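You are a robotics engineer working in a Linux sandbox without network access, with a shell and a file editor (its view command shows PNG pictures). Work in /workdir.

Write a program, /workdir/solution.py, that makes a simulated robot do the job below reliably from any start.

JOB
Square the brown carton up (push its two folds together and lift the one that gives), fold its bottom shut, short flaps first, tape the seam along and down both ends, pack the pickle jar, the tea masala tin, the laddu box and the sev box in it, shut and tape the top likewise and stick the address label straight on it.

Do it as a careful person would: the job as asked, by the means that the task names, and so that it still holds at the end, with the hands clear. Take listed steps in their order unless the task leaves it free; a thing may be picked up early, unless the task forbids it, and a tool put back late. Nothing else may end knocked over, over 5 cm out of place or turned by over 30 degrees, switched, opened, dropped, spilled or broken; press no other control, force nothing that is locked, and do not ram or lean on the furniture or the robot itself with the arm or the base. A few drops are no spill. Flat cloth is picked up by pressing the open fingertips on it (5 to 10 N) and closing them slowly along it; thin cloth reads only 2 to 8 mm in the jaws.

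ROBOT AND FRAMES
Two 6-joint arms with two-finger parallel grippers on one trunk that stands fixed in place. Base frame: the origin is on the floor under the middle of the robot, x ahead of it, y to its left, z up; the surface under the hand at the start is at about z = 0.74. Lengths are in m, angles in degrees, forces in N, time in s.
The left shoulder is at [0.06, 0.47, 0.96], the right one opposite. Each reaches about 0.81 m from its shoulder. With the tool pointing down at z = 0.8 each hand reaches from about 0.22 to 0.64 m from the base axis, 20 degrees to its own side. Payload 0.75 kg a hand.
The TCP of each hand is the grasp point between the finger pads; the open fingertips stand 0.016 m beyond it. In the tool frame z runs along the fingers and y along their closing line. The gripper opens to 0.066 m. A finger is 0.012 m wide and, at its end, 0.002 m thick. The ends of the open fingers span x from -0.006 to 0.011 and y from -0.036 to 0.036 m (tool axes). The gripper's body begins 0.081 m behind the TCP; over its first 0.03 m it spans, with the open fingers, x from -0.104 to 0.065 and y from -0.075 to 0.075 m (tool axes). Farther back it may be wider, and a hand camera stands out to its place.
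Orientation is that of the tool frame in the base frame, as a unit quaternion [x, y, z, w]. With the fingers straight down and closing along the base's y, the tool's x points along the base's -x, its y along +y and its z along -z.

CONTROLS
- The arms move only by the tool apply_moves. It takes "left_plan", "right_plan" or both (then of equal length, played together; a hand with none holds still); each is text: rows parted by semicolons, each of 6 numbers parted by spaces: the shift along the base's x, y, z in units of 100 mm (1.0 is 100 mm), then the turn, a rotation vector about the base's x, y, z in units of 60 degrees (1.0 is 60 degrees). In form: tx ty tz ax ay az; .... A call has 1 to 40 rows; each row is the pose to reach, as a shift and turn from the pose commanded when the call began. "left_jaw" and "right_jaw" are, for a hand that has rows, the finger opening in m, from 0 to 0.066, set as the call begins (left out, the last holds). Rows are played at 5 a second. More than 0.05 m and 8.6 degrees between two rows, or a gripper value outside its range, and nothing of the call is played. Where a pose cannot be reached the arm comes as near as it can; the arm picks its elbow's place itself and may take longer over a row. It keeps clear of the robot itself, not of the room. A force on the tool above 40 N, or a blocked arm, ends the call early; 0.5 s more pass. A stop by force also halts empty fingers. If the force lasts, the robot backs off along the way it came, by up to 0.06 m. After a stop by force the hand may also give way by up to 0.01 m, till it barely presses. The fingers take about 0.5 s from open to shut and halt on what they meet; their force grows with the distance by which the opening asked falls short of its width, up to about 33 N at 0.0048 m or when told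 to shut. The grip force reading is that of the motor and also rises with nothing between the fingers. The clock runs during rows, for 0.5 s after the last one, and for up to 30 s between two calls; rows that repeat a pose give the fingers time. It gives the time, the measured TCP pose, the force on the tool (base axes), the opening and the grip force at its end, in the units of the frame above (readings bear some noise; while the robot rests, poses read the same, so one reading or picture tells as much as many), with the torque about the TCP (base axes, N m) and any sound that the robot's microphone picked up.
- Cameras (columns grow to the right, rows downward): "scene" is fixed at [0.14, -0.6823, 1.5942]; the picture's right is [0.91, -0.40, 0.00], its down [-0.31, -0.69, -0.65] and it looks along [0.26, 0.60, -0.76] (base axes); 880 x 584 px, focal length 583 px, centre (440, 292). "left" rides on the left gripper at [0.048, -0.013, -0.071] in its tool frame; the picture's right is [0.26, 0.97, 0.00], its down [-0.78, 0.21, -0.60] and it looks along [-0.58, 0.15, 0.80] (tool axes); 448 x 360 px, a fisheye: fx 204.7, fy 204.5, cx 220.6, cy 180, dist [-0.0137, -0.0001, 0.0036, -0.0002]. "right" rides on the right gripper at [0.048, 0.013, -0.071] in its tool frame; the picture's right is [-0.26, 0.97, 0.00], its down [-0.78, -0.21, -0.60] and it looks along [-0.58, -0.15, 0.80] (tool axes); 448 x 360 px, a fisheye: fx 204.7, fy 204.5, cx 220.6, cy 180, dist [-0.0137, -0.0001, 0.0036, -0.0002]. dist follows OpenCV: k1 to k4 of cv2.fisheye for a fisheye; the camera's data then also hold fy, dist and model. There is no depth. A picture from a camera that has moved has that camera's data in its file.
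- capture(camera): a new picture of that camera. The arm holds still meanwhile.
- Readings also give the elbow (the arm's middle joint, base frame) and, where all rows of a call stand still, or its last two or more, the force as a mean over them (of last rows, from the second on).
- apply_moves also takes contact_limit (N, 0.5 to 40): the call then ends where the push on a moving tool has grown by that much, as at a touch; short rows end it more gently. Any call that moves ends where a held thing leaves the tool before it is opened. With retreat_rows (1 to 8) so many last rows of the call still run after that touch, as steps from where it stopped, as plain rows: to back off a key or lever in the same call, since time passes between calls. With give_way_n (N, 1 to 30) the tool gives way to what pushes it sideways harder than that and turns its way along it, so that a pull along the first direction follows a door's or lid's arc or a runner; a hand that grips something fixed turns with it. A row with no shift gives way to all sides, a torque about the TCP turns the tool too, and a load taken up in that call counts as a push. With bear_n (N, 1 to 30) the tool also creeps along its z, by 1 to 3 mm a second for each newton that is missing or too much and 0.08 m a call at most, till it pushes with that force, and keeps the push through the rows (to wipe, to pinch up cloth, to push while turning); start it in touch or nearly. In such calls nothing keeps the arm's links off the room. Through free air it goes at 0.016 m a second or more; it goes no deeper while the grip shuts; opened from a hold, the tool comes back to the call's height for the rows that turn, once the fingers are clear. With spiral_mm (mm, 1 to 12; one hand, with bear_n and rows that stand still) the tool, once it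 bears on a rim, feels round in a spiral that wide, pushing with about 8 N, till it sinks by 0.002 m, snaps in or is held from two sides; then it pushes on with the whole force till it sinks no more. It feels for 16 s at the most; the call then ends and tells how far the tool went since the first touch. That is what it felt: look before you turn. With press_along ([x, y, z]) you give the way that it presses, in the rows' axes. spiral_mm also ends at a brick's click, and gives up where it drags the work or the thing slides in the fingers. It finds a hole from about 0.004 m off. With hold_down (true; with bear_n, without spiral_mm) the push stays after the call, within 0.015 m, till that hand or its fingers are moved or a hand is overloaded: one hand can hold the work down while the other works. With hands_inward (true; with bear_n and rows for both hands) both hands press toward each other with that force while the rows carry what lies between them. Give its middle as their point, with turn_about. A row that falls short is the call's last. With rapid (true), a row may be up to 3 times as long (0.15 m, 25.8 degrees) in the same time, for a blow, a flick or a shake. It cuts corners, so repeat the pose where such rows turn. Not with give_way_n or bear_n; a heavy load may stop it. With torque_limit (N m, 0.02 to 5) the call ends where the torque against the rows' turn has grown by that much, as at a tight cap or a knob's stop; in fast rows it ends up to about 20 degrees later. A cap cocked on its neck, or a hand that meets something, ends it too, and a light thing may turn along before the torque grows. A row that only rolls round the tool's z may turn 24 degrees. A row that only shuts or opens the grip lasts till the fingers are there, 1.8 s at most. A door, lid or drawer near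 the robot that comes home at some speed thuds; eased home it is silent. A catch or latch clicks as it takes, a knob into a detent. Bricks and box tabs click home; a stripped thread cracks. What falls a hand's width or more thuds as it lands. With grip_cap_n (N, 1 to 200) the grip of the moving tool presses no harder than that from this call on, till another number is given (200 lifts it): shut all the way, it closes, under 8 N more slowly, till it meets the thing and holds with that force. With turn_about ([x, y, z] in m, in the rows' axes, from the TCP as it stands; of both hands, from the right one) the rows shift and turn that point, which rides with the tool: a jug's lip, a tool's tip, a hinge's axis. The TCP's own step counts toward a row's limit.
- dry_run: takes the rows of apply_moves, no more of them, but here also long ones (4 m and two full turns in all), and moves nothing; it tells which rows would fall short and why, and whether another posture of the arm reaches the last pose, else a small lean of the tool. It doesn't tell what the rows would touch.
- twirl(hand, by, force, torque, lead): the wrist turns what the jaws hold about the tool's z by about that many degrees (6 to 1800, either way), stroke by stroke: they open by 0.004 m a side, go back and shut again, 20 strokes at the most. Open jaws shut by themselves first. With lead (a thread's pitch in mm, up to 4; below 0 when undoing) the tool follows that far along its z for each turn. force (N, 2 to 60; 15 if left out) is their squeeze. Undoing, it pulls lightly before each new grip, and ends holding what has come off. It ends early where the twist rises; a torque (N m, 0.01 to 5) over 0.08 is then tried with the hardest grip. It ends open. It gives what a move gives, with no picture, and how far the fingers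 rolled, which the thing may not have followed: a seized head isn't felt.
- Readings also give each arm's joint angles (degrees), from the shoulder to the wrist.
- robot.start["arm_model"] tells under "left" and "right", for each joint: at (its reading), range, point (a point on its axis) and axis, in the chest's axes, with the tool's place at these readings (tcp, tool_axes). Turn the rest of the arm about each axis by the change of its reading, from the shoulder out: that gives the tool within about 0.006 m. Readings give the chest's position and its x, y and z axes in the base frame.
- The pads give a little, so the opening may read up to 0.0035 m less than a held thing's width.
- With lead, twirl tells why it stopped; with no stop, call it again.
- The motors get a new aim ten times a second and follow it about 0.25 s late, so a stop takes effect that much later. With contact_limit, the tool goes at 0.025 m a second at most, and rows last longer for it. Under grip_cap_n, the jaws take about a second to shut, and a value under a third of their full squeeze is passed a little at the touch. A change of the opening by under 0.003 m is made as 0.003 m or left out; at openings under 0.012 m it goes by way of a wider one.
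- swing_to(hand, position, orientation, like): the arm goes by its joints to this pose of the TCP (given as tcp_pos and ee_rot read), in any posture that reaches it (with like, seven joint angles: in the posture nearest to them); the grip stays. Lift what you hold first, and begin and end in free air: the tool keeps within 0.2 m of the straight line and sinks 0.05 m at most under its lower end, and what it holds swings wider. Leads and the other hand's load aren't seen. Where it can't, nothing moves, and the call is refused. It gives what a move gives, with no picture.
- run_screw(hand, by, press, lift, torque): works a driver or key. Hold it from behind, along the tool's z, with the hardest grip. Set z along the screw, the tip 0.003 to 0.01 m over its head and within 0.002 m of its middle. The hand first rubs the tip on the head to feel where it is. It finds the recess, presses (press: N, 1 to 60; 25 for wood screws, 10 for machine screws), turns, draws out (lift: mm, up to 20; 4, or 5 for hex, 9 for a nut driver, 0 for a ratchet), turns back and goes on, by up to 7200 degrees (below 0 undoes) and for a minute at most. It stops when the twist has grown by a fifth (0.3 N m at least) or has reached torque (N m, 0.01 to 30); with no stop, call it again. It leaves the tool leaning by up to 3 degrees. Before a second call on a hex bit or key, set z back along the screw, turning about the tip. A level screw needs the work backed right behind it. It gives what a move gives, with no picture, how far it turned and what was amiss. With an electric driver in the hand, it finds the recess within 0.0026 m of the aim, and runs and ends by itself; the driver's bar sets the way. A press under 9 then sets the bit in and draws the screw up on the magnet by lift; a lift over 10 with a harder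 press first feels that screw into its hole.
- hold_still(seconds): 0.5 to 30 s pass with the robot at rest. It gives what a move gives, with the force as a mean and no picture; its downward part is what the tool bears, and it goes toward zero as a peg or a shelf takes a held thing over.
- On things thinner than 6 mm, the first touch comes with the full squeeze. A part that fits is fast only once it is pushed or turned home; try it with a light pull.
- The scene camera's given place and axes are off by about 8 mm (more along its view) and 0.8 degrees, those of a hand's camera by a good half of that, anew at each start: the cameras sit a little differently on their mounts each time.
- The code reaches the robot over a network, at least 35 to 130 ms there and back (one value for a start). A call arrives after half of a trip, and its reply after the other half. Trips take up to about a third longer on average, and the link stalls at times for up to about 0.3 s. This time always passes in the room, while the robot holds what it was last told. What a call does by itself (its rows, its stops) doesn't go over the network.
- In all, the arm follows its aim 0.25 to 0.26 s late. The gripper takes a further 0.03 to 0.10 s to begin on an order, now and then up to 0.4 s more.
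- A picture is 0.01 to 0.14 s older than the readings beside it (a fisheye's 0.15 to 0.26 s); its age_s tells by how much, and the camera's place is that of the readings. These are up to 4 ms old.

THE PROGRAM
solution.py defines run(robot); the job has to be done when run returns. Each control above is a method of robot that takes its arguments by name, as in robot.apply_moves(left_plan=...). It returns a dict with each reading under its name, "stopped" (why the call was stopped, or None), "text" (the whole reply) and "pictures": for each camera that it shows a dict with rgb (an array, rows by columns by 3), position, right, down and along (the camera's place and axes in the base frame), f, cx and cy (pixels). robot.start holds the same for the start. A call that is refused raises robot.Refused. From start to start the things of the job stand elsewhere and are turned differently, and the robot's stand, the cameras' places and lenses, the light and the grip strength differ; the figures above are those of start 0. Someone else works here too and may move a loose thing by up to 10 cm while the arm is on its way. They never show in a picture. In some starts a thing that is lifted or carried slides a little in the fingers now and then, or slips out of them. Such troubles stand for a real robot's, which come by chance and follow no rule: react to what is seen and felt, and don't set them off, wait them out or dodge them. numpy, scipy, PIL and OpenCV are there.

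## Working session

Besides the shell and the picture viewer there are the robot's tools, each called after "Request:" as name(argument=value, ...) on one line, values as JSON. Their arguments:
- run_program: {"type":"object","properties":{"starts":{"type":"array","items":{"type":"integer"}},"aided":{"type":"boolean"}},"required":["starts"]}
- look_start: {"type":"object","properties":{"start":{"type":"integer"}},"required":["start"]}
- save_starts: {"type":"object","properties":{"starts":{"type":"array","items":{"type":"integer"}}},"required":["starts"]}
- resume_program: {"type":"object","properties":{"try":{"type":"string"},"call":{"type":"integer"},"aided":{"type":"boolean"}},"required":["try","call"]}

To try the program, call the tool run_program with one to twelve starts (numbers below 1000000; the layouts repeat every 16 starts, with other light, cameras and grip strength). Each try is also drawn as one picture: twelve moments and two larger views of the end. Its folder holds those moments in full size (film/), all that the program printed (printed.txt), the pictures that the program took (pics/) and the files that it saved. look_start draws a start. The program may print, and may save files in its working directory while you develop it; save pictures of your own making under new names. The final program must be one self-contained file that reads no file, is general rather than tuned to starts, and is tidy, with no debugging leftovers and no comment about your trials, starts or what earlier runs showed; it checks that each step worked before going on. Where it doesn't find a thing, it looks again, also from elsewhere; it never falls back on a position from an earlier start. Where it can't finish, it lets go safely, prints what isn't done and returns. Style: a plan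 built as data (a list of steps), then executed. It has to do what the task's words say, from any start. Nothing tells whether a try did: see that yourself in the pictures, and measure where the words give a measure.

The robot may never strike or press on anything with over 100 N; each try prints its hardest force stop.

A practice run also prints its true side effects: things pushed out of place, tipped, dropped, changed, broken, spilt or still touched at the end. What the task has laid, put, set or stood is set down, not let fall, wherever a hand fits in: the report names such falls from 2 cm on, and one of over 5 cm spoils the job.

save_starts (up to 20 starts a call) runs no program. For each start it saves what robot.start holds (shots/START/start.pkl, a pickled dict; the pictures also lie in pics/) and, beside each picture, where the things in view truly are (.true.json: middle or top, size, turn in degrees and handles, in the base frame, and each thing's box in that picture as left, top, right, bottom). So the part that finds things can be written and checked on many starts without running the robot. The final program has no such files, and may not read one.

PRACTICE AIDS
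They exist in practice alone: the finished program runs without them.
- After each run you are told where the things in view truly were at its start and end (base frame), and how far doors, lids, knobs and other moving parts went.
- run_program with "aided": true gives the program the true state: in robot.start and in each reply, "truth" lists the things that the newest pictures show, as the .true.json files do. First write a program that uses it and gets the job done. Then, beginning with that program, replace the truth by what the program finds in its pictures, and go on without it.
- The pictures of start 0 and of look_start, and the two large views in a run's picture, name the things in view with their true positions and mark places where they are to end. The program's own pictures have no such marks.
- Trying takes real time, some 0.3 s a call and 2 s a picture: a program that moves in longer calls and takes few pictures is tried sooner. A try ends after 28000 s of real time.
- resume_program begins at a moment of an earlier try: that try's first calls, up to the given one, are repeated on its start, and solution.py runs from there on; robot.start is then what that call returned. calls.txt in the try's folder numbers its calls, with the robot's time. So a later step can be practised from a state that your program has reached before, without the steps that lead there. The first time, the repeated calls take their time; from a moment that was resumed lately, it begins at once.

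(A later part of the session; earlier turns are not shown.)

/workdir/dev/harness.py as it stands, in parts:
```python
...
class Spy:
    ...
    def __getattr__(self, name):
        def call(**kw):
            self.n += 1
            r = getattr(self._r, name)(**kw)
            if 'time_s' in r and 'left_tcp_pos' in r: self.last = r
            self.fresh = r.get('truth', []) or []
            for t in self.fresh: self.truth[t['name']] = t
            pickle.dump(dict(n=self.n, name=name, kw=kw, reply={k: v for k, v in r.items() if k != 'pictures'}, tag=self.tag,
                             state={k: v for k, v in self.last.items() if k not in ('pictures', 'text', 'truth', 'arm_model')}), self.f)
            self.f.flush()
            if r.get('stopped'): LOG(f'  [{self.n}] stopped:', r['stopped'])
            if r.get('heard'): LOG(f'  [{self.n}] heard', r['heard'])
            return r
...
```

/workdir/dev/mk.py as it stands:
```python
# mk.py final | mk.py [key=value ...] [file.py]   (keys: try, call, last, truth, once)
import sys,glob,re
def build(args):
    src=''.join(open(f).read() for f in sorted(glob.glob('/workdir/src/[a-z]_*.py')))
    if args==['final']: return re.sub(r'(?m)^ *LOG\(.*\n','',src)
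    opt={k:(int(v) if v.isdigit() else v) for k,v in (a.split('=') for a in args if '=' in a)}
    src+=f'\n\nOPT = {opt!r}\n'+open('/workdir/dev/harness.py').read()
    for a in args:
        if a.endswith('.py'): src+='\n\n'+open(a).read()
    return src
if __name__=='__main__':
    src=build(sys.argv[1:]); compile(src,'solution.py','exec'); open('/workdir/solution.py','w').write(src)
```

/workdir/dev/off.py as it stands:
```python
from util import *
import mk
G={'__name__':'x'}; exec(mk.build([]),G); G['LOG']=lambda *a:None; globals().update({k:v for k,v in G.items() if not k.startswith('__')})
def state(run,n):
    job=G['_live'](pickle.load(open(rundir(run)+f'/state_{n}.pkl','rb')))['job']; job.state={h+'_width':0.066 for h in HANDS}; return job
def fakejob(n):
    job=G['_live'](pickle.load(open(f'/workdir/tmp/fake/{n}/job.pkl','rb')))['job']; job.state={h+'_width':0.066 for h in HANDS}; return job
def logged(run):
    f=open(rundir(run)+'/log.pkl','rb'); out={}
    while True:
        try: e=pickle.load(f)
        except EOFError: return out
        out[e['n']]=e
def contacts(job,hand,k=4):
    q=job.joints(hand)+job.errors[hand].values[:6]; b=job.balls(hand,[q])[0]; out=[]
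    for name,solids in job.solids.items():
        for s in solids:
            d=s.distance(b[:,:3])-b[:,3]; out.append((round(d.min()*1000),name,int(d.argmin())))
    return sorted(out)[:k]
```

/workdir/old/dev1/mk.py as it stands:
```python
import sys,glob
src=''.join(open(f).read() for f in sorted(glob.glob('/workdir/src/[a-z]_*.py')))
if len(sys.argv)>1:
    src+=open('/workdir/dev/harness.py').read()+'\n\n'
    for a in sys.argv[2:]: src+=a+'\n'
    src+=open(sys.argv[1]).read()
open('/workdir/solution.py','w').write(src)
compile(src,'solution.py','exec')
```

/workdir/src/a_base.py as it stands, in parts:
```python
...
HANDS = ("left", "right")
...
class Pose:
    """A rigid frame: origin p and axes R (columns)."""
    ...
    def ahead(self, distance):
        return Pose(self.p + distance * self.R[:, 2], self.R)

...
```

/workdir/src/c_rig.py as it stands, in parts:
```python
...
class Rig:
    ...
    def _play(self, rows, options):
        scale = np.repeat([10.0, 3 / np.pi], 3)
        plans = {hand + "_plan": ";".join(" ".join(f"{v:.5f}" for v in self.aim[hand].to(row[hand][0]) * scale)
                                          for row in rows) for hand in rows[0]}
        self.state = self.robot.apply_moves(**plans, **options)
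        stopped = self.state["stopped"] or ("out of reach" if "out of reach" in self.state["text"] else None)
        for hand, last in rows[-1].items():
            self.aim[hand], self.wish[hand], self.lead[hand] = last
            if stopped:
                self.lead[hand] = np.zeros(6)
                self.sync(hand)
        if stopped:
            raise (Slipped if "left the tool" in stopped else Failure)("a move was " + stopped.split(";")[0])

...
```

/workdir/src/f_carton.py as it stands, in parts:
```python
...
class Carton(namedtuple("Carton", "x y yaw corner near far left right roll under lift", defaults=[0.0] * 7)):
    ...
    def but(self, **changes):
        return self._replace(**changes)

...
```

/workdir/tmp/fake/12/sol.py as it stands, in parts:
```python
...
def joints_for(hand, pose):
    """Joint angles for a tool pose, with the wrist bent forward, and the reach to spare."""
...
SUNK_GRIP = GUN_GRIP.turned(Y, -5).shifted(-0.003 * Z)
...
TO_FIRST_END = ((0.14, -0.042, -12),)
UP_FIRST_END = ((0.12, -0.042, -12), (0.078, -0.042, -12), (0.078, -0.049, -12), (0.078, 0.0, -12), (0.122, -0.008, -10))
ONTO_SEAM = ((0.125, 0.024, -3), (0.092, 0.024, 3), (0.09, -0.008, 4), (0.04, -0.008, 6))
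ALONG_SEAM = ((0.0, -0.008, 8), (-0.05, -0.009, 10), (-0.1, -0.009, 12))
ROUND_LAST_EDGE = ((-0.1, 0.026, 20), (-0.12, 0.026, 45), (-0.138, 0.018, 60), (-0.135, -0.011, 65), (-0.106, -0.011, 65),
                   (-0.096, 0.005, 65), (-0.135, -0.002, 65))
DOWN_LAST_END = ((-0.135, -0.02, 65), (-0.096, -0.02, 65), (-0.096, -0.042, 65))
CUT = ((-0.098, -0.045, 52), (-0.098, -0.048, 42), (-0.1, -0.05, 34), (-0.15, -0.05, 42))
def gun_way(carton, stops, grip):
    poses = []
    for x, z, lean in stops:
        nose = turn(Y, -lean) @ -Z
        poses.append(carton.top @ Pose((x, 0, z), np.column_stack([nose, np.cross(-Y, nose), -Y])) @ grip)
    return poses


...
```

```bash
cd /workdir/dev; cat > /tmp/t.py <<'E'
from off import *
job=state('78_11',122); c=job.carton
stops=TO_FIRST_END+UP_FIRST_END+ONTO_SEAM+ALONG_SEAM+ROUND_LAST_EDGE+DOWN_LAST_END+CUT
print([s for s in stops])
for under in (0,90):
 for x,y,yaw in ((0.375,-0.07,-26),(0.375,-0.07,-32),(0.375,-0.07,-38),(0.375,-0.11,-32),(0.36,-0.03,-26),(0.345,-0.07,-32),(0.345,-0.11,-32),(0.405,-0.07,-32),(0.405,-0.11,-32)):
    cc=c.but(x=x,y=y,yaw=yaw,under=under)
    r=[joints_for('right',p) for p in gun_way(cc,stops,SUNK_GRIP)]
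    print(under,x,y,yaw,[int(s*1000) for q,s in r])
cc=c.but(x=0.375,y=-0.07,yaw=-32)
for s,p in zip(stops,gun_way(cc,stops,SUNK_GRIP)):
    q,sp=joints_for('right',p); print(s,q.round(0),round(sp,3),p.p.round(3),p.ahead(-0.2).p.round(3))
E
PYTHONPATH=/workdir/dev:$PYTHONPATH python3 /tmp/t.py
```

```text
[(0.14, -0.042, -12), (0.12, -0.042, -12), (0.078, -0.042, -12), (0.078, -0.049, -12), (0.078, 0.0, -12), (0.122, -0.008, -10), (0.125, 0.024, -3), (0.092, 0.024, 3), (0.09, -0.008, 4), (0.04, -0.008, 6), (0.0, -0.008, 8), (-0.05, -0.009, 10), (-0.1, -0.009, 12), (-0.1, 0.026, 20), (-0.12, 0.026, 45), (-0.138, 0.018, 60), (-0.135, -0.011, 65), (-0.106, -0.011, 65), (-0.096, 0.005, 65), (-0.135, -0.002, 65), (-0.135, -0.02, 65), (-0.096, -0.02, 65), (-0.096, -0.042, 65), (-0.098, -0.045, 52), (-0.098, -0.048, 42), (-0.1, -0.05, 34), (-0.15, -0.05, 42)]
0 0.375 -0.07 -26 [31, 43, 67, 70, 47, 32, 31, 60, 82, 103, 116, 125, 125, 104, 93, 80, 86, 104, 106, 84, 88, 112, 116, 128, 136, 142, 113]
0 0.375 -0.07 -32 [56, 66, 87, 90, 66, 54, 49, 73, 94, 109, 116, 118, 112, 86, 61, 41, 46, 65, 68, 44, 47, 73, 77, 92, 105, 114, 78]
0 0.375 -0.07 -38 [81, 90, 107, 110, 86, 76, 67, 84, 105, 114, 115, 111, 98, 68, 29, 3, 6, 27, 30, 4, 8, 35, 39, 58, 74, 87, 43]
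0 0.375 -0.11 -32 [67, 79, 102, 105, 80, 66, 63, 90, 112, 131, 140, 146, 142, 117, 96, 78, 84, 103, 106, 82, 86, 112, 116, 130, 142, 150, 115]
0 0.36 -0.03 -26 [29, 40, 61, 64, 41, 28, 25, 50, 71, 88, 97, 102, 98, 75, 56, 40, 45, 63, 65, 43, 47, 71, 75, 88, 99, 106, 74]
0 0.345 -0.07 -32 [81, 91, 111, 114, 89, 77, 71, 92, 113, 125, 130, 129, 120, 91, 58, 35, 39, 59, 62, 37, 40, 68, 72, 89, 104, 115, 74]
0 0.345 -0.11 -32 [93, 104, 126, 129, 104, 90, 85, 110, 132, 148, 155, 157, 150, 122, 93, 72, 76, 97, 100, 74, 78, 106, 110, 127, 141, 151, 111]
0 0.405 -0.07 -32 [30, 41, 63, 66, 43, 30, 27, 53, 73, 91, 100, 106, 103, 80, 62, 46, 51, 69, 72, 49, 53, 77, 81, 94, 105, 111, 80]
0 0.405 -0.11 -32 [41, 53, 77, 80, 57, 41, 40, 69, 91, 112, 124, 132, 132, 110, 97, 83, 90, 108, 110, 87, 91, 116, 120, 132, 142, 147, 117]
90 0.375 -0.07 -26 [56, 68, 93, 96, 78, 61, 66, 97, 116, 139, 152, 162, 162, 143, 122, 98, 97, 115, 120, 96, 98, 122, 123, 144, 158, 167, 133]
90 0.375 -0.07 -32 [82, 93, 115, 117, 99, 84, 85, 111, 129, 145, 153, 155, 148, 124, 88, 57, 55, 75, 80, 54, 56, 82, 83, 107, 125, 138, 97]
90 0.375 -0.07 -38 [108, 118, 136, 138, 119, 108, 104, 123, 141, 150, 152, 147, 133, 105, 54, 18, 15, 36, 42, 14, 16, 44, 45, 71, 93, 110, 61]
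90 0.375 -0.11 -32 [94, 106, 130, 133, 113, 98, 100, 129, 149, 169, 179, 185, 181, 157, 125, 96, 94, 114, 119, 93, 95, 122, 123, 146, 164, 176, 136]
90 0.36 -0.03 -26 [54, 65, 87, 90, 72, 57, 60, 87, 104, 123, 132, 137, 134, 112, 83, 56, 55, 73, 78, 54, 55, 80, 81, 102, 119, 130, 93]
90 0.345 -0.07 -32 [108, 119, 140, 142, 123, 109, 108, 131, 150, 163, 168, 167, 156, 129, 85, 51, 48, 69, 74, 47, 49, 77, 78, 103, 124, 139, 93]
90 0.345 -0.11 -32 [121, 133, 156, 158, 138, 123, 124, 151, 170, 188, 196, 197, 189, 163, 122, 89, 87, 108, 113, 86, 87, 116, 117, 142, 163, 177, 131]
90 0.405 -0.07 -32 [55, 67, 89, 92, 74, 59, 62, 89, 107, 126, 136, 141, 138, 117, 89, 62, 61, 79, 84, 60, 61, 86, 87, 109, 125, 136, 99]
90 0.405 -0.11 -32 [66, 79, 104, 106, 88, 71, 76, 107, 126, 148, 162, 170, 170, 150, 126, 101, 100, 119, 123, 99, 101, 126, 127, 148, 164, 173, 138]
(0.14, -0.042, -12) [ 21.  28.  61.  32.  68. -40.] 0.056 [ 0.559 -0.177  1.043] [ 0.524 -0.296  1.199]
(0.12, -0.042, -12) [ 22.  26.  66.  32.  66. -39.] 0.067 [ 0.542 -0.166  1.043] [ 0.507 -0.286  1.199]
(0.078, -0.042, -12) [ 27.  20.  74.  31.  61. -37.] 0.088 [ 0.507 -0.144  1.043] [ 0.471 -0.264  1.199]
(0.078, -0.049, -12) [ 27.  21.  75.  32.  60. -37.] 0.091 [ 0.507 -0.144  1.036] [ 0.471 -0.264  1.192]
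(0.078, 0.0, -12) [ 27.  20.  66.  29.  68. -32.] 0.067 [ 0.507 -0.144  1.085] [ 0.471 -0.264  1.241]
(0.122, -0.008, -10) [ 23.  25.  60.  29.  70. -35.] 0.054 [ 0.539 -0.164  1.079] [ 0.498 -0.281  1.237]
(0.125, 0.024, -3) [ 27.  21.  58.  21.  71. -31.] 0.05 [ 0.522 -0.154  1.118] [ 0.465 -0.26   1.277]
(0.092, 0.024, 3) [ 35.  14.  68.  12.  63. -26.] 0.073 [ 0.477 -0.126  1.122] [ 0.406 -0.223  1.281]
(0.09, -0.008, 4) [ 37.  12.  76.  12.  56. -26.] 0.094 [ 0.473 -0.123  1.09 ] [ 0.399 -0.219  1.249]
(0.04, -0.008, 6) [ 45.   9.  81.   4.  53. -17.] 0.109 [ 0.424 -0.093  1.091] [ 0.347 -0.186  1.249]
(0.0, -0.008, 8) [52.  7. 83. -4. 52. -7.] 0.117 [ 0.385 -0.068  1.091] [ 0.302 -0.158  1.249]
(-0.05, -0.009, 10) [ 61.   7.  84. -12.  53.   4.] 0.119 [ 0.337 -0.038  1.09 ] [ 0.249 -0.125  1.247]
(-0.1, -0.009, 12) [ 70.   8.  82. -20.  56.  14.] 0.113 [ 0.289 -0.008  1.09 ] [ 0.197 -0.092  1.246]
(-0.1, 0.026, 20) [ 77.  11.  73. -30.  66.  17.] 0.087 [0.266 0.006 1.122] [ 0.156 -0.067  1.272]
(-0.12, 0.026, 45) [ 94.  26.  63. -55.  81.  25.] 0.061 [0.183 0.058 1.09 ] [0.024 0.016 1.203]
(-0.138, 0.018, 60) [101.  40.  54. -66.  90.  24.] 0.041 [0.137 0.087 1.048] [-0.045  0.058  1.128]
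(-0.135, -0.011, 65) [102.  45.  56. -70.  90.  28.] 0.046 [0.13  0.091 1.006] [-0.056  0.066  1.074]
(-0.106, -0.011, 65) [100.  40.  65. -70.  87.  31.] 0.065 [0.155 0.076 1.006] [-0.032  0.05   1.074]
(-0.096, 0.005, 65) [ 99.  38.  66. -71.  87.  29.] 0.068 [0.163 0.07  1.022] [-0.023  0.045  1.09 ]
(-0.135, -0.002, 65) [102.  44.  55. -70.  91.  26.] 0.044 [0.13  0.091 1.015] [-0.056  0.066  1.083]
(-0.135, -0.02, 65) [102.  45.  57. -70.  90.  29.] 0.048 [0.13  0.091 0.997] [-0.056  0.066  1.065]
(-0.096, -0.02, 65) [ 99.  39.  68. -71.  85.  33.] 0.074 [0.163 0.07  0.997] [-0.023  0.045  1.065]
(-0.096, -0.042, 65) [ 99.  41.  70. -71.  84.  36.] 0.078 [0.163 0.07  0.975] [-0.023  0.045  1.043]
(-0.098, -0.045, 52) [ 95.  31.  75. -63.  76.  36.] 0.093 [0.186 0.056 1.005] [0.016 0.021 1.103]
(-0.098, -0.048, 42) [ 91.  24.  80. -56.  69.  36.] 0.106 [0.209 0.042 1.022] [ 0.055 -0.004  1.141]
(-0.1, -0.05, 34) [ 86.  19.  83. -49.  64.  34.] 0.115 [0.228 0.03  1.033] [ 0.088 -0.024  1.165]
(-0.15, -0.05, 42) [ 96.  30.  70. -55.  75.  36.] 0.078 [0.165 0.069 1.02 ] [0.011 0.024 1.139]
```

```bash
cd /workdir; for s in 0 3 6 7 10; do echo "# $s"; awk '/^== 4 /{p=1} /^== 8 /{p=0} p' runs/078_start$s/log.txt | grep -E "^==|station|track|grip|path|draw" | grep -v "q0.[0-2]" | cut -c1-150 | sed 's/ [0-9.]*s true/ true/' | awk '/^== 7/{c=1} {if(c) n++; if (n<6) print}' ; done
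```

```text
# 0
== 4 bring the carton to the tape gun for its bottom [99] sim 178 real 272
  station [  0.405  -0.07  -32.   ] 0.0134
  track [102] (387 8 -91.0 th91.7 n-3 f3 l0 r0 R0) q0.55 true (385 11 -90.2 th89.7 n0 f0 l0 r2 R0)
  track [111] (404 -74 -31.3 th90.5 n3 f0 l0 r0 R0) q0.65 true (405 -70 -31.6 th89.9 n0 f0 l0 r-1 R0)
== 5 fold the bottom's short flaps [111] sim 200 real 309
  track [114] (403 -77 -32.2 th90.5 n3 f0 l0 r0 R0) q0.63 true (405 -70 -31.6 th89.9 n0 f0 l0 r-1 R0)
  track [120] (410 -78 -31.9 th86.8 n0 f0 l78 r72 R0) q0.71 true (410 -74 -33.6 th87.7 n-1 f-1 l78 r72 R0)
== 6 fold the bottom's long flaps [120] sim 228 real 346
  track [123] (409 -76 -33.0 th86.8 n0 f0 l78 r72 R0) q0.55 true (410 -74 -33.6 th87.7 n-1 f-1 l78 r72 R0)
  track [140] (419 -82 -23.7 th87.3 n48 f57 l87 r90 R0) q0.54 true (419 -79 -25.4 th88.4 n53 f47 l88 r88 R0)
== 7 tape the bottom [140] sim 297 real 451
  draw 0.0142 5
  grip [-0.3 -0.3 -2.   0.6 -3.2 -0.4] 0.72 0.0218
   path right [ 19.  56.  11.  35.  91. -35.] 0.0
!! [149] attempt 0 Failure("the right arm can't follow its path") [('tape_seam', 1955), ('travel', 538), ('_spied', 2504), ('move', 429), ('_paced', 6
# 3
== 4 bring the carton to the tape gun for its bottom [91] sim 160 real 252
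  station [  0.375  -0.07  -32.   ] 0.0145
  track [102] (354 -27 -86.2 th83.8 n-6 f3 l0 r0 R0) q0.55 true (342 -28 -87.5 th88.3 n1 f0 l1 r0 R0)
  station [  0.375  -0.07  -32.   ] 0.0145
  track [105] (339 -30 -82.7 th83.8 n-6 f3 l0 r0 R0) q0.33 true (341 -27 -87.4 th88.3 n1 f0 l1 r0 R0)
  track [113] (352 -28 -87.1 th85.8 n-3 f3 l3 r-3 R0) q0.62 true (342 -28 -87.5 th88.3 n1 f0 l1 r0 R0)
  station [  0.375  -0.07  -32.   ] 0.0145
  track [125] (379 -73 -31.3 th83.9 n0 f0 l-3 r3 R0) q0.68 true (369 -71 -31.4 th84.5 n1 f0 l-0 r-1 R0)
== 5 fold the bottom's short flaps [125] sim 221 real 336
  track [128] (375 -76 -32.8 th83.9 n0 f0 l-3 r3 R0) q0.49 true (369 -71 -31.5 th84.5 n1 f0 l-0 r-1 R0)
  track [134] (384 -78 -31.4 th89.2 n0 f-3 l69 r72 R0) q0.73 true (375 -75 -31.2 th87.4 n-1 f-1 l72 r72 R0)
== 6 fold the bottom's long flaps [134] sim 249 real 377
  track [137] (381 -78 -31.7 th89.2 n0 f-3 l69 r72 R0) q0.48 true (375 -75 -31.2 th87.4 n-1 f-1 l72 r72 R0)
  track [153] (394 -79 -26.1 th91.6 n51 f54 l87 r90 R0) q0.58 true (385 -76 -26.2 th90.9 n53 f51 l88 r88 R0)
== 7 tape the bottom [153] sim 304 real 456
  draw 0.0171 0
  track [165] (394 -80 -26.2 th91.0 n51 f66 l87 r90 R0) q0.54 true (385 -76 -26.2 th90.9 n53 f51 l88 r88 R0)
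  draw 0.0171 0
  track [177] (394 -79 -26.0 th91.4 n51 f60 l87 r87 R0) q0.57 true (385 -76 -26.2 th90.9 n53 f51 l88 r88 R0)
# 6
== 4 bring the carton to the tape gun for its bottom [103] sim 185 real 295
  station [  0.405  -0.07  -32.   ] 0.0134
  track [106] (378 8 -87.9 th89.1 n-3 f3 l0 r3 R0) q0.42 true (378 22 -87.1 th90.2 n0 f0 l0 r1 R0)
  track [115] (405 -72 -33.4 th91.3 n0 f0 l0 r3 R0) q0.61 true (403 -56 -31.6 th89.8 n0 f0 l0 r-2 R0)
== 5 fold the bottom's short flaps [115] sim 208 real 329
  track [118] (404 -71 -32.2 th91.3 n0 f0 l0 r3 R0) q0.55 true (403 -56 -31.6 th89.8 n0 f0 l0 r-2 R0)
  track [124] (410 -74 -33.3 th87.9 n-3 f3 l66 r72 R0) q0.67 true (407 -62 -33.8 th88.0 n-1 f-1 l71 r73 R0)
== 6 fold the bottom's long flaps [124] sim 237 real 369
  track [127] (406 -71 -35.0 th87.9 n-3 f3 l66 r72 R0) q0.53 true (407 -62 -33.8 th88.0 n-1 f-1 l71 r73 R0)
  track [143] (422 -73 -27.6 th88.9 n51 f66 l84 r87 R0) q0.51 true (420 -59 -27.7 th89.2 n53 f51 l88 r87 R0)
== 7 tape the bottom [143] sim 293 real 461
  draw 0.0174 0
  grip [ 0.9 -0.8 -4.2  0.7 -4.8 -0.2] 0.78 0.0218
   path right [ 19.  56.  11.  32.  90. -32.] 0.0
!! [152] attempt 0 Failure("the right arm can't follow its path") [('tape_seam', 1955), ('travel', 538), ('_spied', 2504), ('move', 429), ('_paced', 6
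# 7
== 4 bring the carton to the tape gun for its bottom [142] sim 264 real 395
  station [  0.375  -0.07  -32.   ] 0.0145
  track [145] (372 8 -92.3 th88.3 n-3 f3 l0 r0 R0) q0.35 true (376 9 -89.9 th85.8 n1 f-0 l0 r1 R0)
  track [154] (379 -73 -32.1 th86.5 n0 f0 l-3 r3 R0) q0.63 true (371 -71 -31.6 th87.1 n1 f-0 l0 r-1 R0)
== 5 fold the bottom's short flaps [154] sim 288 real 433
  track [157] (375 -75 -34.0 th86.5 n0 f0 l-3 r3 R0) q0.54 true (371 -71 -31.6 th87.1 n1 f-0 l0 r-1 R0)
  track [163] (381 -74 -32.1 th89.3 n0 f0 l72 r75 R0) q0.60 true (376 -73 -31.7 th87.2 n-1 f-1 l74 r75 R0)
== 6 fold the bottom's long flaps [163] sim 316 real 470
  track [166] (387 -65 -24.7 th89.3 n0 f0 l72 r75 R0) q0.33 true (376 -73 -31.7 th87.2 n-1 f-1 l74 r75 R0)
  track [174] (381 -74 -31.7 th88.6 n0 f0 l72 r75 R0) q0.62 true (376 -73 -31.7 th87.2 n-1 f-1 l74 r75 R0)
  track [177] (378 -75 -33.4 th88.6 n0 f0 l72 r75 R0) q0.59 true (376 -73 -31.7 th87.2 n-1 f-1 l74 r75 R0)
  track [193] (388 -75 -26.7 th91.2 n51 f54 l84 r81 R0) q0.55 true (383 -74 -26.7 th90.7 n53 f50 l87 r88 R0)
== 7 tape the bottom [193] sim 396 real 581
  draw 0.0168 0
  grip [ 0.2 -0.  -4.  -0.  -4.9  0.4] 0.9 0.0219
  grip [ 0.   0.5 -4.6 -0.2 -4.8  0.3] 0.79 0.0219
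  grip [-1.7 -1.6 -4.5  0.8 -4.9  4.6] 0.93 0.0223
# 10
== 4 bring the carton to the tape gun for its bottom [135] sim 253 real 368
  station [  0.375  -0.07  -32.   ] 0.0145
  track [138] (369 -19 -89.5 th90.6 n-3 f3 l-3 r9 R0) q0.47 true (370 -15 -91.5 th88.7 n0 f-0 l2 r0 R0)
  track [147] (374 -75 -32.7 th89.6 n3 f-3 l0 r3 R0) q0.61 true (373 -73 -33.5 th89.3 n0 f-0 l0 r-0 R0)
== 5 fold the bottom's short flaps [147] sim 276 real 403
  track [150] (374 -74 -32.2 th89.6 n3 f-3 l0 r3 R0) q0.68 true (373 -73 -33.5 th89.3 n0 f-0 l0 r-0 R0)
  track [156] (380 -77 -34.6 th87.2 n0 f0 l81 r72 R0) q0.58 true (377 -76 -35.8 th87.9 n-1 f-1 l78 r71 R0)
== 6 fold the bottom's long flaps [156] sim 297 real 433
  track [159] (378 -75 -35.6 th87.2 n0 f0 l81 r72 R0) q0.48 true (377 -76 -35.8 th87.9 n-1 f-1 l78 r71 R0)
  track [175] (389 -74 -30.8 th91.2 n51 f48 l87 r87 R0) q0.62 true (388 -72 -31.4 th90.1 n52 f49 l87 r87 R0)
== 7 tape the bottom [175] sim 353 real 513
  draw 0.015 0
  grip [ 4.7  0.1 -5.   1.3 -4.4  0.6] 0.78 0.0216
!! [188] recovery 1 Failure('a move was stopped in row 3 (right hand): the arm was blocked') [('withdraw', 2262), ('back_off', 526), ('_spied', 2504),
  grip [ 3.1 -0.5 -3.6  0.2 -2.7  0.1] 0.84 0.0216
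```

```bash
cd /workdir/dev; cat > /tmp/t.py <<'E'
from off import *
import glob,re
for d in sorted(glob.glob('/workdir/runs/07[5-9]_start*')):
    run=re.sub(r'.*/0?(\d+)_start(\d+)',r'\1_\2',d)
    L=logged(run)
    for n,e in L.items():
        t=e['reply'].get('text','')
        if 'out of reach' in t:
            s=e['state']; i=t.index('out of reach')
            print(run,n,e['tag'][:14],t[max(0,i-70):i+230].replace('\n',' '))
            for h in HANDS:
                if h+'_plan' in e['kw']:
                    P=Pose(s[h+'_tcp_pos'],Rotation.from_quat(s[h+'_ee_rot']).as_matrix()); q,sp=joints_for(h,P); print('     ',h,q.round(0),round(sp,3),P.p.round(3))
    # least spare reached without trouble
    m={}
    for n,e in L.items():
        if e['name']=='apply_moves' and 'out of reach' not in e['reply']['text'] and not e['reply']['stopped']:
            s=e['state']
            for h in HANDS:
                P=Pose(s[h+'_tcp_pos'],Rotation.from_quat(s[h+'_ee_rot']).as_matrix()); sp=joints_for(h,P)[1]
                if sp<0.03: m[(h,e['tag'][:12])]=min(m.get((h,e['tag'][:12]),1),round(float(sp),3))
    print(run,m)
E
PYTHONPATH=/workdir/dev:$PYTHONPATH python3 /tmp/t.py
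```

```text
75_1 {}
76_0 {('left', 'stand it bot'): 0.017, ('right', 'stand it bot'): 0.017, ('left', 'bring the ca'): 0.025, ('right', 'fold the bot'): 0.006}
76_13 {('left', 'find the fla'): 0.019, ('left', 'stand it bot'): 0.025, ('right', 'stand it bot'): 0.02}
76_14 {('right', 'find the fla'): 0.02, ('left', 'find the fla'): 0.025, ('left', 'stand it bot'): 0.02, ('right', 'stand it bot'): 0.007}
76_2 {('right', 'find the fla'): 0.009, ('left', 'find the fla'): 0.025}
76_3 {('left', 'find the fla'): 0.018}
76_4 102 stand it botto .9, -49.3, 52.6, 125.6] left_elbow: [0.0999, 0.268, 1.1861] left hand out of reach, approached as far as the arm can: row 3 (row 3: the arm would meet the robot's body; short by 0.006 m and 0.0 degrees) right_tcp_pos: [0.3033, -0.1119, 0.798] right_ee_rot: [-0.098, 0.933, 0.025, 0.344] right_ft_forc
      left [ 79.  31. 105. -49.  53. 126.] 0.191 [0.261 0.077 0.812]
      right [ 71.  27. 120. -75.  36. 123.] 0.251 [ 0.303 -0.112  0.798]
76_4 {('right', 'find the fla'): 0.012, ('left', 'find the fla'): 0.025, ('right', 'stand it bot'): 0.013}
76_5 {('right', 'find the fla'): 0.02, ('left', 'stand it bot'): 0.01, ('right', 'stand it bot'): 0.016, ('right', 'bring the ca'): 0.019, ('right', 'fold the bot'): 0.01, ('left', 'tape the bot'): 0.028, ('right', 'tape the bot'): 0.023, ('left', 'tip the cart'): 0.029, ('left', 'stand it on '): 0.014, ('right', 'stand it on '): 0.019, ('left', 'pack the pic'): 0.018, ('left', 'pack the lad'): 0.006, ('left', 'pack the sev'): 0.007, ('left', 'bring the ca'): 0.021, ('left', 'stick the la'): 0.025}
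76_9 {('right', 'find the fla'): 0.019, ('left', 'find the fla'): 0.019, ('right', 'square the c'): 0.023, ('left', 'stand it bot'): 0.02, ('right', 'stand it bot'): 0.008, ('left', 'bring the ca'): 0.009, ('right', 'bring the ca'): 0.029, ('right', 'fold the bot'): 0.013, ('left', 'fold the bot'): 0.024, ('left', 'tape the bot'): 0.027}
77_0 {}
77_12 {('right', 'find the fla'): 0.004, ('left', 'find the fla'): 0.025}
77_13 {('left', 'find the fla'): 0.018, ('right', 'square the c'): 0.004}
77_14 {('right', 'find the fla'): 0.023, ('left', 'find the fla'): 0.019}
77_15 {('right', 'find the fla'): 0.012, ('left', 'find the fla'): 0.022}
77_2 {('right', 'find the fla'): 0.009, ('left', 'find the fla'): 0.027, ('right', 'square the c'): 0.03}
77_3 {('right', 'find the fla'): 0.027, ('left', 'find the fla'): 0.017, ('left', 'square the c'): 0.027, ('right', 'square the c'): 0.024}
77_4 {('right', 'find the fla'): 0.013, ('left', 'find the fla'): 0.024}
77_8 {('right', 'find the fla'): 0.012, ('left', 'find the fla'): 0.021}
77_9 {('right', 'find the fla'): 0.02, ('left', 'find the fla'): 0.019, ('right', 'square the c'): 0.022}
78_0 174 tape the botto 1, 18.5, 91.1, -35.6] right_elbow: [0.321, -0.378, 1.0899] right hand out of reach, approached as far as the arm can: row 27 (row 27: the arm is stretched; short by 0.02 m and 6.0 degrees) right joints allow a turn about the tool's z of: [210.0, -140.0] chest position: [0.0001, -0.0, 0.9601] chest a
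      right [ 19.  54.  18.  18.  91. -35.] 0.001 [ 0.622 -0.206  1.002]
78_0 {('right', 'square the c'): 0.019, ('right', 'stand it bot'): 0.019, ('left', 'stand it bot'): 0.017, ('left', 'bring the ca'): 0.026, ('right', 'fold the bot'): 0.025, ('right', 'tape the bot'): 0.001}
78_10 185 tape the botto  10.0, 98.4, -26.7] right_elbow: [0.3139, -0.3659, 1.0949] right hand out of reach, approached as far as the arm can: row 26 (row 26: the arm is stretched; short by 0.004 m and 1.0 degrees) right joints allow a turn about the tool's z of: [200.0, -150.0] chest position: [0.0, -0.0, 0.96] chest axes:
      right [ 22.  52.  16.  10.  98. -27.] 0.001 [ 0.602 -0.211  1.02 ]
78_10 {('left', 'stand it bot'): 0.016, ('right', 'bring the ca'): 0.018, ('right', 'fold the bot'): 0.011, ('right', 'tape the bot'): 0.0, ('left', 'tip the cart'): 0.023, ('left', 'stand it on '): 0.013, ('right', 'stand it on '): 0.026}
78_11 {('right', 'find the fla'): 0.022, ('left', 'stand it bot'): 0.022, ('right', 'stand it bot'): 0.018, ('right', 'bring the ca'): 0.018, ('right', 'fold the bot'): 0.014}
78_12 {('right', 'find the fla'): 0.004, ('left', 'find the fla'): 0.025, ('right', 'stand it bot'): 0.015, ('left', 'bring the ca'): 0.027, ('right', 'bring the ca'): 0.028, ('right', 'fold the bot'): 0.03}
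78_2 {('right', 'find the fla'): 0.009, ('left', 'find the fla'): 0.027, ('right', 'square the c'): 0.024, ('left', 'stand it bot'): 0.016, ('right', 'stand it bot'): 0.015, ('left', 'bring the ca'): 0.017, ('right', 'bring the ca'): 0.024, ('right', 'fold the bot'): 0.013}
78_3 {('right', 'find the fla'): 0.028, ('left', 'find the fla'): 0.017, ('left', 'stand it bot'): 0.019, ('left', 'bring the ca'): 0.029, ('right', 'bring the ca'): 0.02}
78_6 177 tape the botto , 23.4, 88.3, -26.9] right_elbow: [0.3169, -0.3639, 1.088] right hand out of reach, approached as far as the arm can: row 29 (row 29: the arm is stretched; short by 0.014 m and 5.0 degrees) right joints allow a turn about the tool's z of: [200.0, -150.0] chest position: [0.0001, 0.0002, 0.96] chest 
      right [ 22.  54.  16.  23.  88. -27.] 0.0 [ 0.611 -0.157  1.025]
78_6 {('right', 'find the fla'): 0.019, ('right', 'stand it bot'): 0.012, ('left', 'bring the ca'): 0.025, ('right', 'fold the bot'): 0.029, ('right', 'tape the bot'): 0.0}
78_7 542 stick the labe , -142.8, 60.9, -78.2] right_elbow: [0.1139, -0.276, 1.19] right hand out of reach, approached as far as the arm can: row 6 (row 6: the arm would meet the robot's body; short by 0.007 m and 0.0 degrees) right joints allow a turn about the tool's z of: [20.0, -90.0] chest position: [-0.0, 0.0001, 0.9
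      right [  75.   30.  129. -143.   61.  -78.] 0.291 [ 0.288 -0.04   0.871]
78_7 {('right', 'find the fla'): 0.016, ('left', 'find the oth'): 0.016, ('left', 'stand it bot'): 0.016, ('right', 'stand it bot'): 0.02, ('right', 'bring the ca'): 0.02, ('right', 'fold the bot'): 0.03, ('right', 'tape the bot'): 0.01, ('left', 'tip the cart'): 0.023, ('left', 'stand it on '): 0.02, ('right', 'stand it on '): 0.011, ('left', 'pack the pic'): 0.026, ('left', 'pack the lad'): 0.02, ('left', 'pack the sev'): 0.001, ('left', 'see that all'): 0.024, ('left', 'bring the ca'): 0.021, ('left', 'tape the top'): 0.03, ('left', 'stick the la'): 0.02}
79_11 {}
```

```bash
cd /workdir; grep -n "confirm_carton\|\.confirm(" src/*.py; cat src/i_square.py
```

```text
src/h_job.py:119:    def confirm_carton(self, *hands):
src/i_square.py:85:    job.confirm_carton(hand)
src/i_square.py:216:    job.confirm_carton(*HANDS)
src/j_carry.py:47:    job.confirm_carton(*HANDS)
src/j_carry.py:125:    job.confirm_carton(*HANDS)
src/k_flaps.py:39:    job.confirm_carton(*HANDS)
src/k_flaps.py:103:    job.confirm_carton(*HANDS)
src/l_tape.py:75:    place = job.confirm(GUN) @ found.inv() @ place
src/m_pack.py:60:    seen = job.confirm(name)
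src/m_pack.py:71:    job.confirm_carton("left")
src/m_pack.py:75:    job.confirm_carton("left")
src/m_pack.py:127:    place = job.confirm(LABEL) if camera_up else place


# ---------------------------------------------------------------- squaring up

# The corner's angle, the share of the first squeeze that is kept up there and how far the right hand leads upward.
OPENING = ((8, 1.0, 0.004), (14, 0.85, 0.003), (22, 0.65, 0.002), (30, 0.5, 0.001),
           (42, 0.3, 0.0), (55, 0.15, -0.001), (65, 0.1, -0.003), (74, 0.08, -0.006))


class Folds:
    """Poses of the hands at the two folds of the lying carton: shut fingers on the left, one pad on the right."""

    def __init__(self, carton, shift=0.0):
        self.first = carton
        self.frame = flat_pose(carton.x, carton.y, carton.yaw) @ Pose(X * (shift - self.middle(carton.corner)))

    @staticmethod
    def middle(corner):
        return (LENGTH + WIDTH * cos_sin(corner)[0]) / 2

    def carton(self, corner):
        x, y, _ = self.frame @ (X * self.middle(corner))
        return self.first.but(x=x, y=y, corner=corner)

    def hand(self, hand, option, corner, push, rise, shut=False):
        """A hand that is swayed along the fold leads with the lowest corner of its tip."""
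        across, sway, flip, lean = option
        c, s = cos_sin(corner)
        if hand == "left":
            tip, offset = vec(push, across, 0.0032), 0.002
        else:
            span = vec(LENGTH + WIDTH * c, 0, WIDTH * s)
            tip, offset = span - push * unit(span) + vec(0, across, BOARD), -0.002 if shut else 0.033
            lean += 19 * ramp(corner, 25, 90)
        R = turn(X, sway) @ turn(Y, -SIDE[hand] * lean) @ turn(Z, 12 * np.sign(sway) * SIDE[hand])
        tip = tip + rise * Z + R @ vec(-offset, 0.006 * np.sign(sway), 0)
        return self.frame @ tool(tip, R @ -Z, R @ X * flip).ahead(-0.016)


def up_the_wall(corner):
    """The push and the rise that put the left tip against the middle of the left wall."""
    c, s = cos_sin(corner)
    return 0.06 * c - BOARD / s, 0.06 * s


def plan_opening(job, carton):
    """The room that the hands have at the folds, how they are to stand there and how far to slide the open carton."""
    def worth(shift):
        folds = Folds(carton, shift)
        return min(0.03, *(job.carton_room(folds.carton(a)) for a in (74, 134))) - 0.1 * abs(folds.carton(90).y) - 0.02 * shift
    shift = max(np.linspace(0, 0.14, 15), key=worth)
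    folds, slid = Folds(carton), Folds(carton, shift)

    def legs(hand, *option):
        poses = [folds.hand(hand, option, carton.corner, -0.015, rise) for rise in (0.06, 0.001)]
        poses += [folds.hand(hand, option, corner, 0, 0) for corner in (carton.corner, 40, 74)]
        poses += [slid.hand(hand, option, corner, *(up_the_wall(corner) if hand == "left" else (0, 0)))
                  for corner in (74, 98, 130)[:2 + (hand == "right")]]
        return [Leg(poses, 0.066 * (hand == "right"), PANELS + ("table",))]

    def cost(across, sway, flip, lean):
        return 1e-4 * abs(sway) + 0.05 * abs(across) + (0.002 + 0.001 * abs(sway)) * (lean == 27)
    pairs = product(*(job.ranked(hand, list(product(np.linspace(-0.032, 0.032, 5), range(-30, 31, 15), (-1, 1), leans)), legs, cost)
                      for hand, leans in zip(HANDS, ((32, 27), [11]))))
    best = dict(zip(HANDS, max(pairs, key=lambda pair: sum(min(worth, 0.004) + 0.1 * worth for worth, _ in pair)
                               - 2 * (pair[0][1][0] - pair[1][1][0]) ** 2)))
    LOG('  open', round(shift, 3), [(round(b[0], 4), b[1], explain(job, h, legs(h, *b[1]))) for h, b in best.items()])
    return min(worth for worth, _ in best.values()), {hand: best[hand][1] for hand in HANDS}, shift


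def shove_flat(job, distance):
    """Pushes the lying carton that far along its length with shut fingers."""
    hand = "left" if distance > 0 else "right"
    start, folds = job.carton.corner, Folds(job.carton)

    def legs(hand, *option):
        places = ((-0.016, 0.06), (-0.016, 0), (abs(distance) - 0.002, 0), (abs(distance) - 0.014, 0.06))
        poses = [folds.hand(hand, option, start, push, rise - 0.003 * (hand == "right"), True) for push, rise in places]
        return [Leg(poses, 0.0, PANELS + ("table",))]
    job.park(other(hand))
    options = product(np.linspace(-0.1, 0.1, 7), (-20, 0, 20), (-1, 1), (20, 8, -4))
    option = job.choose(hand, options, legs, lambda across, sway, flip, lean: 0.1 * abs(across) + 1e-4 * (abs(sway) + 20 - lean))
    above, down, there, away = legs(hand, *option)[0].poses
    job.travel(**{hand: above}, jaws={hand: 0.0}, rest=2)
    job.confirm_carton(hand)
    job.move(**{hand: down.shifted(0.012 * Z)}, speed=0.08, rest=1)
    job.move(**{hand: [down, there]}, speed=0.04, rest=1, free=False)
    job.move(**{hand: away}, speed=0.1)
    job.look(Folds(job.carton, distance).carton(start), job.carton)


def make_room(job):
    """Shoves the lying carton till both hands have room at its folds. Returns the plan for opening it."""
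    for _ in range(3):
        plans = {}
        for distance in (0, -0.02, 0.02, -0.035, 0.035, -0.05, 0.05):
            carton = Folds(job.carton, distance).carton(job.carton.corner)
            if not distance or job.carton_room(carton) > min(0.005, job.carton_room(job.carton)):
                plans[distance] = plan_opening(job, carton)
                if plans[distance][0] > (0.005 if distance else -0.003):
                    break
        distance = max(plans, key=lambda distance: plans[distance][0] + 0.004 * (distance == 0))
        if not distance and plans[0][0] > CRAMPED:
            return plans[0][1:]
        if distance:
            shove_flat(job, distance)
    raise Failure("the hands have no room at the folds")


class Opening:
    """The two hands at the folds. seat is where their readings put the folds, lag how far their orders have to lead."""

    def __init__(self, job, options):
        self.job, self.options, self.start, self.folds = job, options, job.carton.corner, Folds(job.carton)
        self.along = self.folds.frame.R[:, 0]
        self.seat, self.lag = ({hand: np.zeros(3) for hand in HANDS} for _ in range(2))

    def at(self, hand, corner, push, rise, share=0.0):
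        return self.folds.hand(hand, self.options[hand], corner, push, rise).shifted(self.seat[hand] + share * self.lag[hand])

    def both(self, push, rise):
        return {hand: self.at(hand, self.start, push, rise, 1.0) for hand in HANDS}

    def miss(self, hand, corner, rise=0.0):
        return self.job.pose(hand).p - self.at(hand, corner, 0, rise).p

    def slack(self, corner):
        """How much nearer to each other the hands are than the folds would be at that corner."""
        return (self.miss("left", corner) - self.miss("right", corner)) @ self.along

    def feel_heights(self):
        """Touches the table beside the left fold, and the top of the right fold, which tips down on the table."""
        job, spots = self.job, {"left": (-0.016, -0.0012), "right": (0.012, -0.0005)}

        def above(height, hands=HANDS):
            return {hand: self.at(hand, self.start, spots[hand][0], spots[hand][1] + height) for hand in hands}
        job.move(**above(0.012), speed=0.08, rest=1)
        for depth in np.linspace(0.001, 0.011, 5):
            hands = [hand for hand in HANDS if job.force(hand)[2] < 8]
            if hands:
                job.move(**above(-depth, hands), speed=0.04, rest=1, free=False)
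        self.seat = {hand: self.miss(hand, self.start, spots[hand][1])[2] * Z for hand in HANDS}
        LOG('  level', [round(self.seat[h][2], 4) for h in HANDS], job.fold_offset)
        self.seat["right"] += job.fold_offset * Z
        job.move(**above(0.014), speed=0.06)

    def come_near(self):
        """Sets the tips just before the folds, on the level of their hinges."""
        for _ in range(4):
            self.job.move(**self.both(-0.016, 0.01), speed=0.06, rest=1)
            self.job.move(**self.both(-0.014, 0.001), speed=0.03, rest=1)
            self.job.move(**self.both(-0.005, 0.0), speed=0.03, rest=1, free=False)
            misses = {hand: self.miss(hand, self.start)[2] for hand in HANDS}
            LOG('  misses', np.round(list(misses.values()), 4))
            if abs(misses["right"]) < 0.0012 and misses["left"] < 0.0018 and self.job.force("left")[2] < 9:
                return
            self.lag["right"] -= 0.8 * misses["right"] * Z
            self.lag["left"] -= (0.8 * misses["left"] if self.job.force("left")[2] < 9 else -0.0015) * Z

    def squeeze(self):
        """Pushes the folds hard together; once the pad bears, it lifts a little. Returns whether it has a hold."""
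        job, rise = self.job, 0.0
        for step in range(14):
            job.move(left=self.at("left", self.start, 0, 0, 1.0), right=self.at("right", self.start, 0, rise, 1.0),
                     speed=0.04, rest=1, free=False)
            force, misses = job.force("right") @ self.along, {"left": self.miss("left", self.start),
                                                             "right": self.miss("right", self.start, rise)}
            LOG('  squeeze', round(force, 1), round(self.slack(self.start), 4), [(m @ self.folds.frame.R * 1000).round(1) for m in misses.values()])
            if self.slack(self.start) > 0.016:
                return False
            if force > 21:
                break
            if np.linalg.norm(job.force("left")) < min(force + 6, 24):
                self.lag["left"] -= 0.7 * misses["left"]
            self.lag["right"] -= 0.6 * (misses["right"] - misses["right"] @ self.along * self.along) + 0.006 * self.along
            rise += 0.002 * (force > 8)
        for hand, miss in misses.items():
            self.seat[hand] += miss @ self.along * self.along
            self.lag[hand] -= miss @ self.along * self.along
        return True

    def follow(self, rows, **manner):
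        self.job.move(left=[self.at("left", corner, 0, 0, share) for corner, share, _ in rows],
                      right=[self.at("right", corner, 0, rise, share) for corner, share, rise in rows],
                      speed=0.04, rest=1, free=False, **manner)

    def lift(self):
        """Takes the right fold up and round till the carton is all but square."""
        if self.start < 6:
            self.feel_heights()
        self.come_near()
        if self.start >= 6:
            self.lag = {hand: self.lag[hand] + SIDE[hand] * 0.016 * self.along for hand in HANDS}
        elif not self.squeeze():
            self.job.fold_offset -= 0.0025
            raise Failure("the pad went over the fold")
        rows = [row for row in OPENING if row[0] > self.start]
        first = [row for row in rows if row[0] <= 30] or rows[:1]
        self.follow(first)
        slack = self.slack(first[-1][0])
        LOG('  opened', round(slack, 4), self.miss("right", first[-1][0]).round(4))
        if not -0.0065 < slack < 0.011:
            self.job.fold_offset += 0.002 if slack < 0 else -0.0015
            if slack < 0:
                self.follow([(corner, 0.2, 0.0) for corner in np.linspace(first[-1][0], self.start + 1, 4)[1:]])
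            raise Failure("the fold did not give")
        if len(rows) > len(first):
            self.follow(rows[len(first):], contact_limit=22)


def open_flat(job):
    """Pushes the folds together and lifts the right one till the carton leans the other way."""
    options, shift = make_room(job)
    opening = Opening(job, options)
    job.travel(**opening.both(-0.015, 0.06), jaws={"left": 0.0, "right": 0.066}, rest=2)
    job.confirm_carton(*HANDS)
    opening = Opening(job, options)
    opening.lift()
    at = opening.at
    job.move(left=[at("left", 74, -0.003, 0.012), at("left", 74, *up_the_wall(74))], speed=0.05, free=False)
    opening.folds = Folds(job.carton, shift)
    corners = (74, 82, 90, 98)
    job.move(left=[at("left", corner, *up_the_wall(corner)) for corner in corners],
             right=[at("right", corner, 0.001, -0.006) for corner in corners], speed=0.05, rest=1, free=False)
    job.note_carton(opening.folds.carton(98))
    job.move(left=at("left", 98, -0.035, 0.085), speed=0.1)
    job.park("left")
    job.move(right=[at("right", corner, 0, -0.006) for corner in np.linspace(104, 128, 5)], speed=0.04, free=False)
    job.wait(6)
    job.move(right=[at("right", corner, 0, rise) for corner, rise in ((120, 0), (110, 0), (100, 0), (92, 0.003), (88, 0.04))],
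             speed=0.05, rest=1)
    job.look(opening.folds.carton(88), opening.folds.carton(25))


def set_corners(job, seconds):
    """Leans the lying carton well past square with a fingertip on top, so that it springs back to square."""
    carton, folds = job.carton, Folds(job.carton)

    def at(corner, sink, lean, sway, flip):
        tip = vec(0.175, 0, BOARD) + (WIDTH + BOARD - sink) * vec(cos_sin(corner)[0], 0, cos_sin(corner)[1])
        return folds.frame @ tool(tip, turn(X, sway) @ turn(Y, lean) @ -Z, Y * flip).ahead(-0.016)

    def legs(hand, *option):
        return [Leg([at(*place, *option) for place in ((carton.corner, -0.03), (110, -0.04), (134, 0))], 0.0, PANELS)]
    options = list(product((24, 12, 36, 0), (0, 15, 30), (1, -1)))
    choices = {hand: job.ranked(hand, options, legs, lambda lean, sway, flip: 2e-4 * (abs(lean - 24) + sway))[0] for hand in HANDS}
    LOG('  corners', choices)
    hand = "right" if choices["right"][0] > CRAMPED else "left"
    option = choices[hand][1]
    job.park(other(hand))
    job.travel(**{hand: at(carton.corner, -0.03, *option)}, jaws={hand: 0.0}, rest=1)
    job.move(**{hand: at(carton.corner, -0.008, *option)}, speed=0.05, rest=1)
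    job.move(**{hand: [at(corner, 0.004, *option) for corner in np.linspace(carton.corner, 134, 8)]}, speed=0.05, free=False)
    job.wait(seconds)
    job.move(**{hand: [at(corner, 0, *option) for corner in np.linspace(134, 115, 4)] + [at(110, -0.04, *option)]}, speed=0.06)
    job.look(folds.carton(90))


def square_up(job):
    if job.carton.corner < 65:
        open_flat(job)
    for seconds in (5, 12, 25):
        if 65 <= job.carton.corner < 87:
            set_corners(job, seconds)
    if abs(job.carton.corner - 90) > 6:
        raise Failure("the carton isn't square")
```

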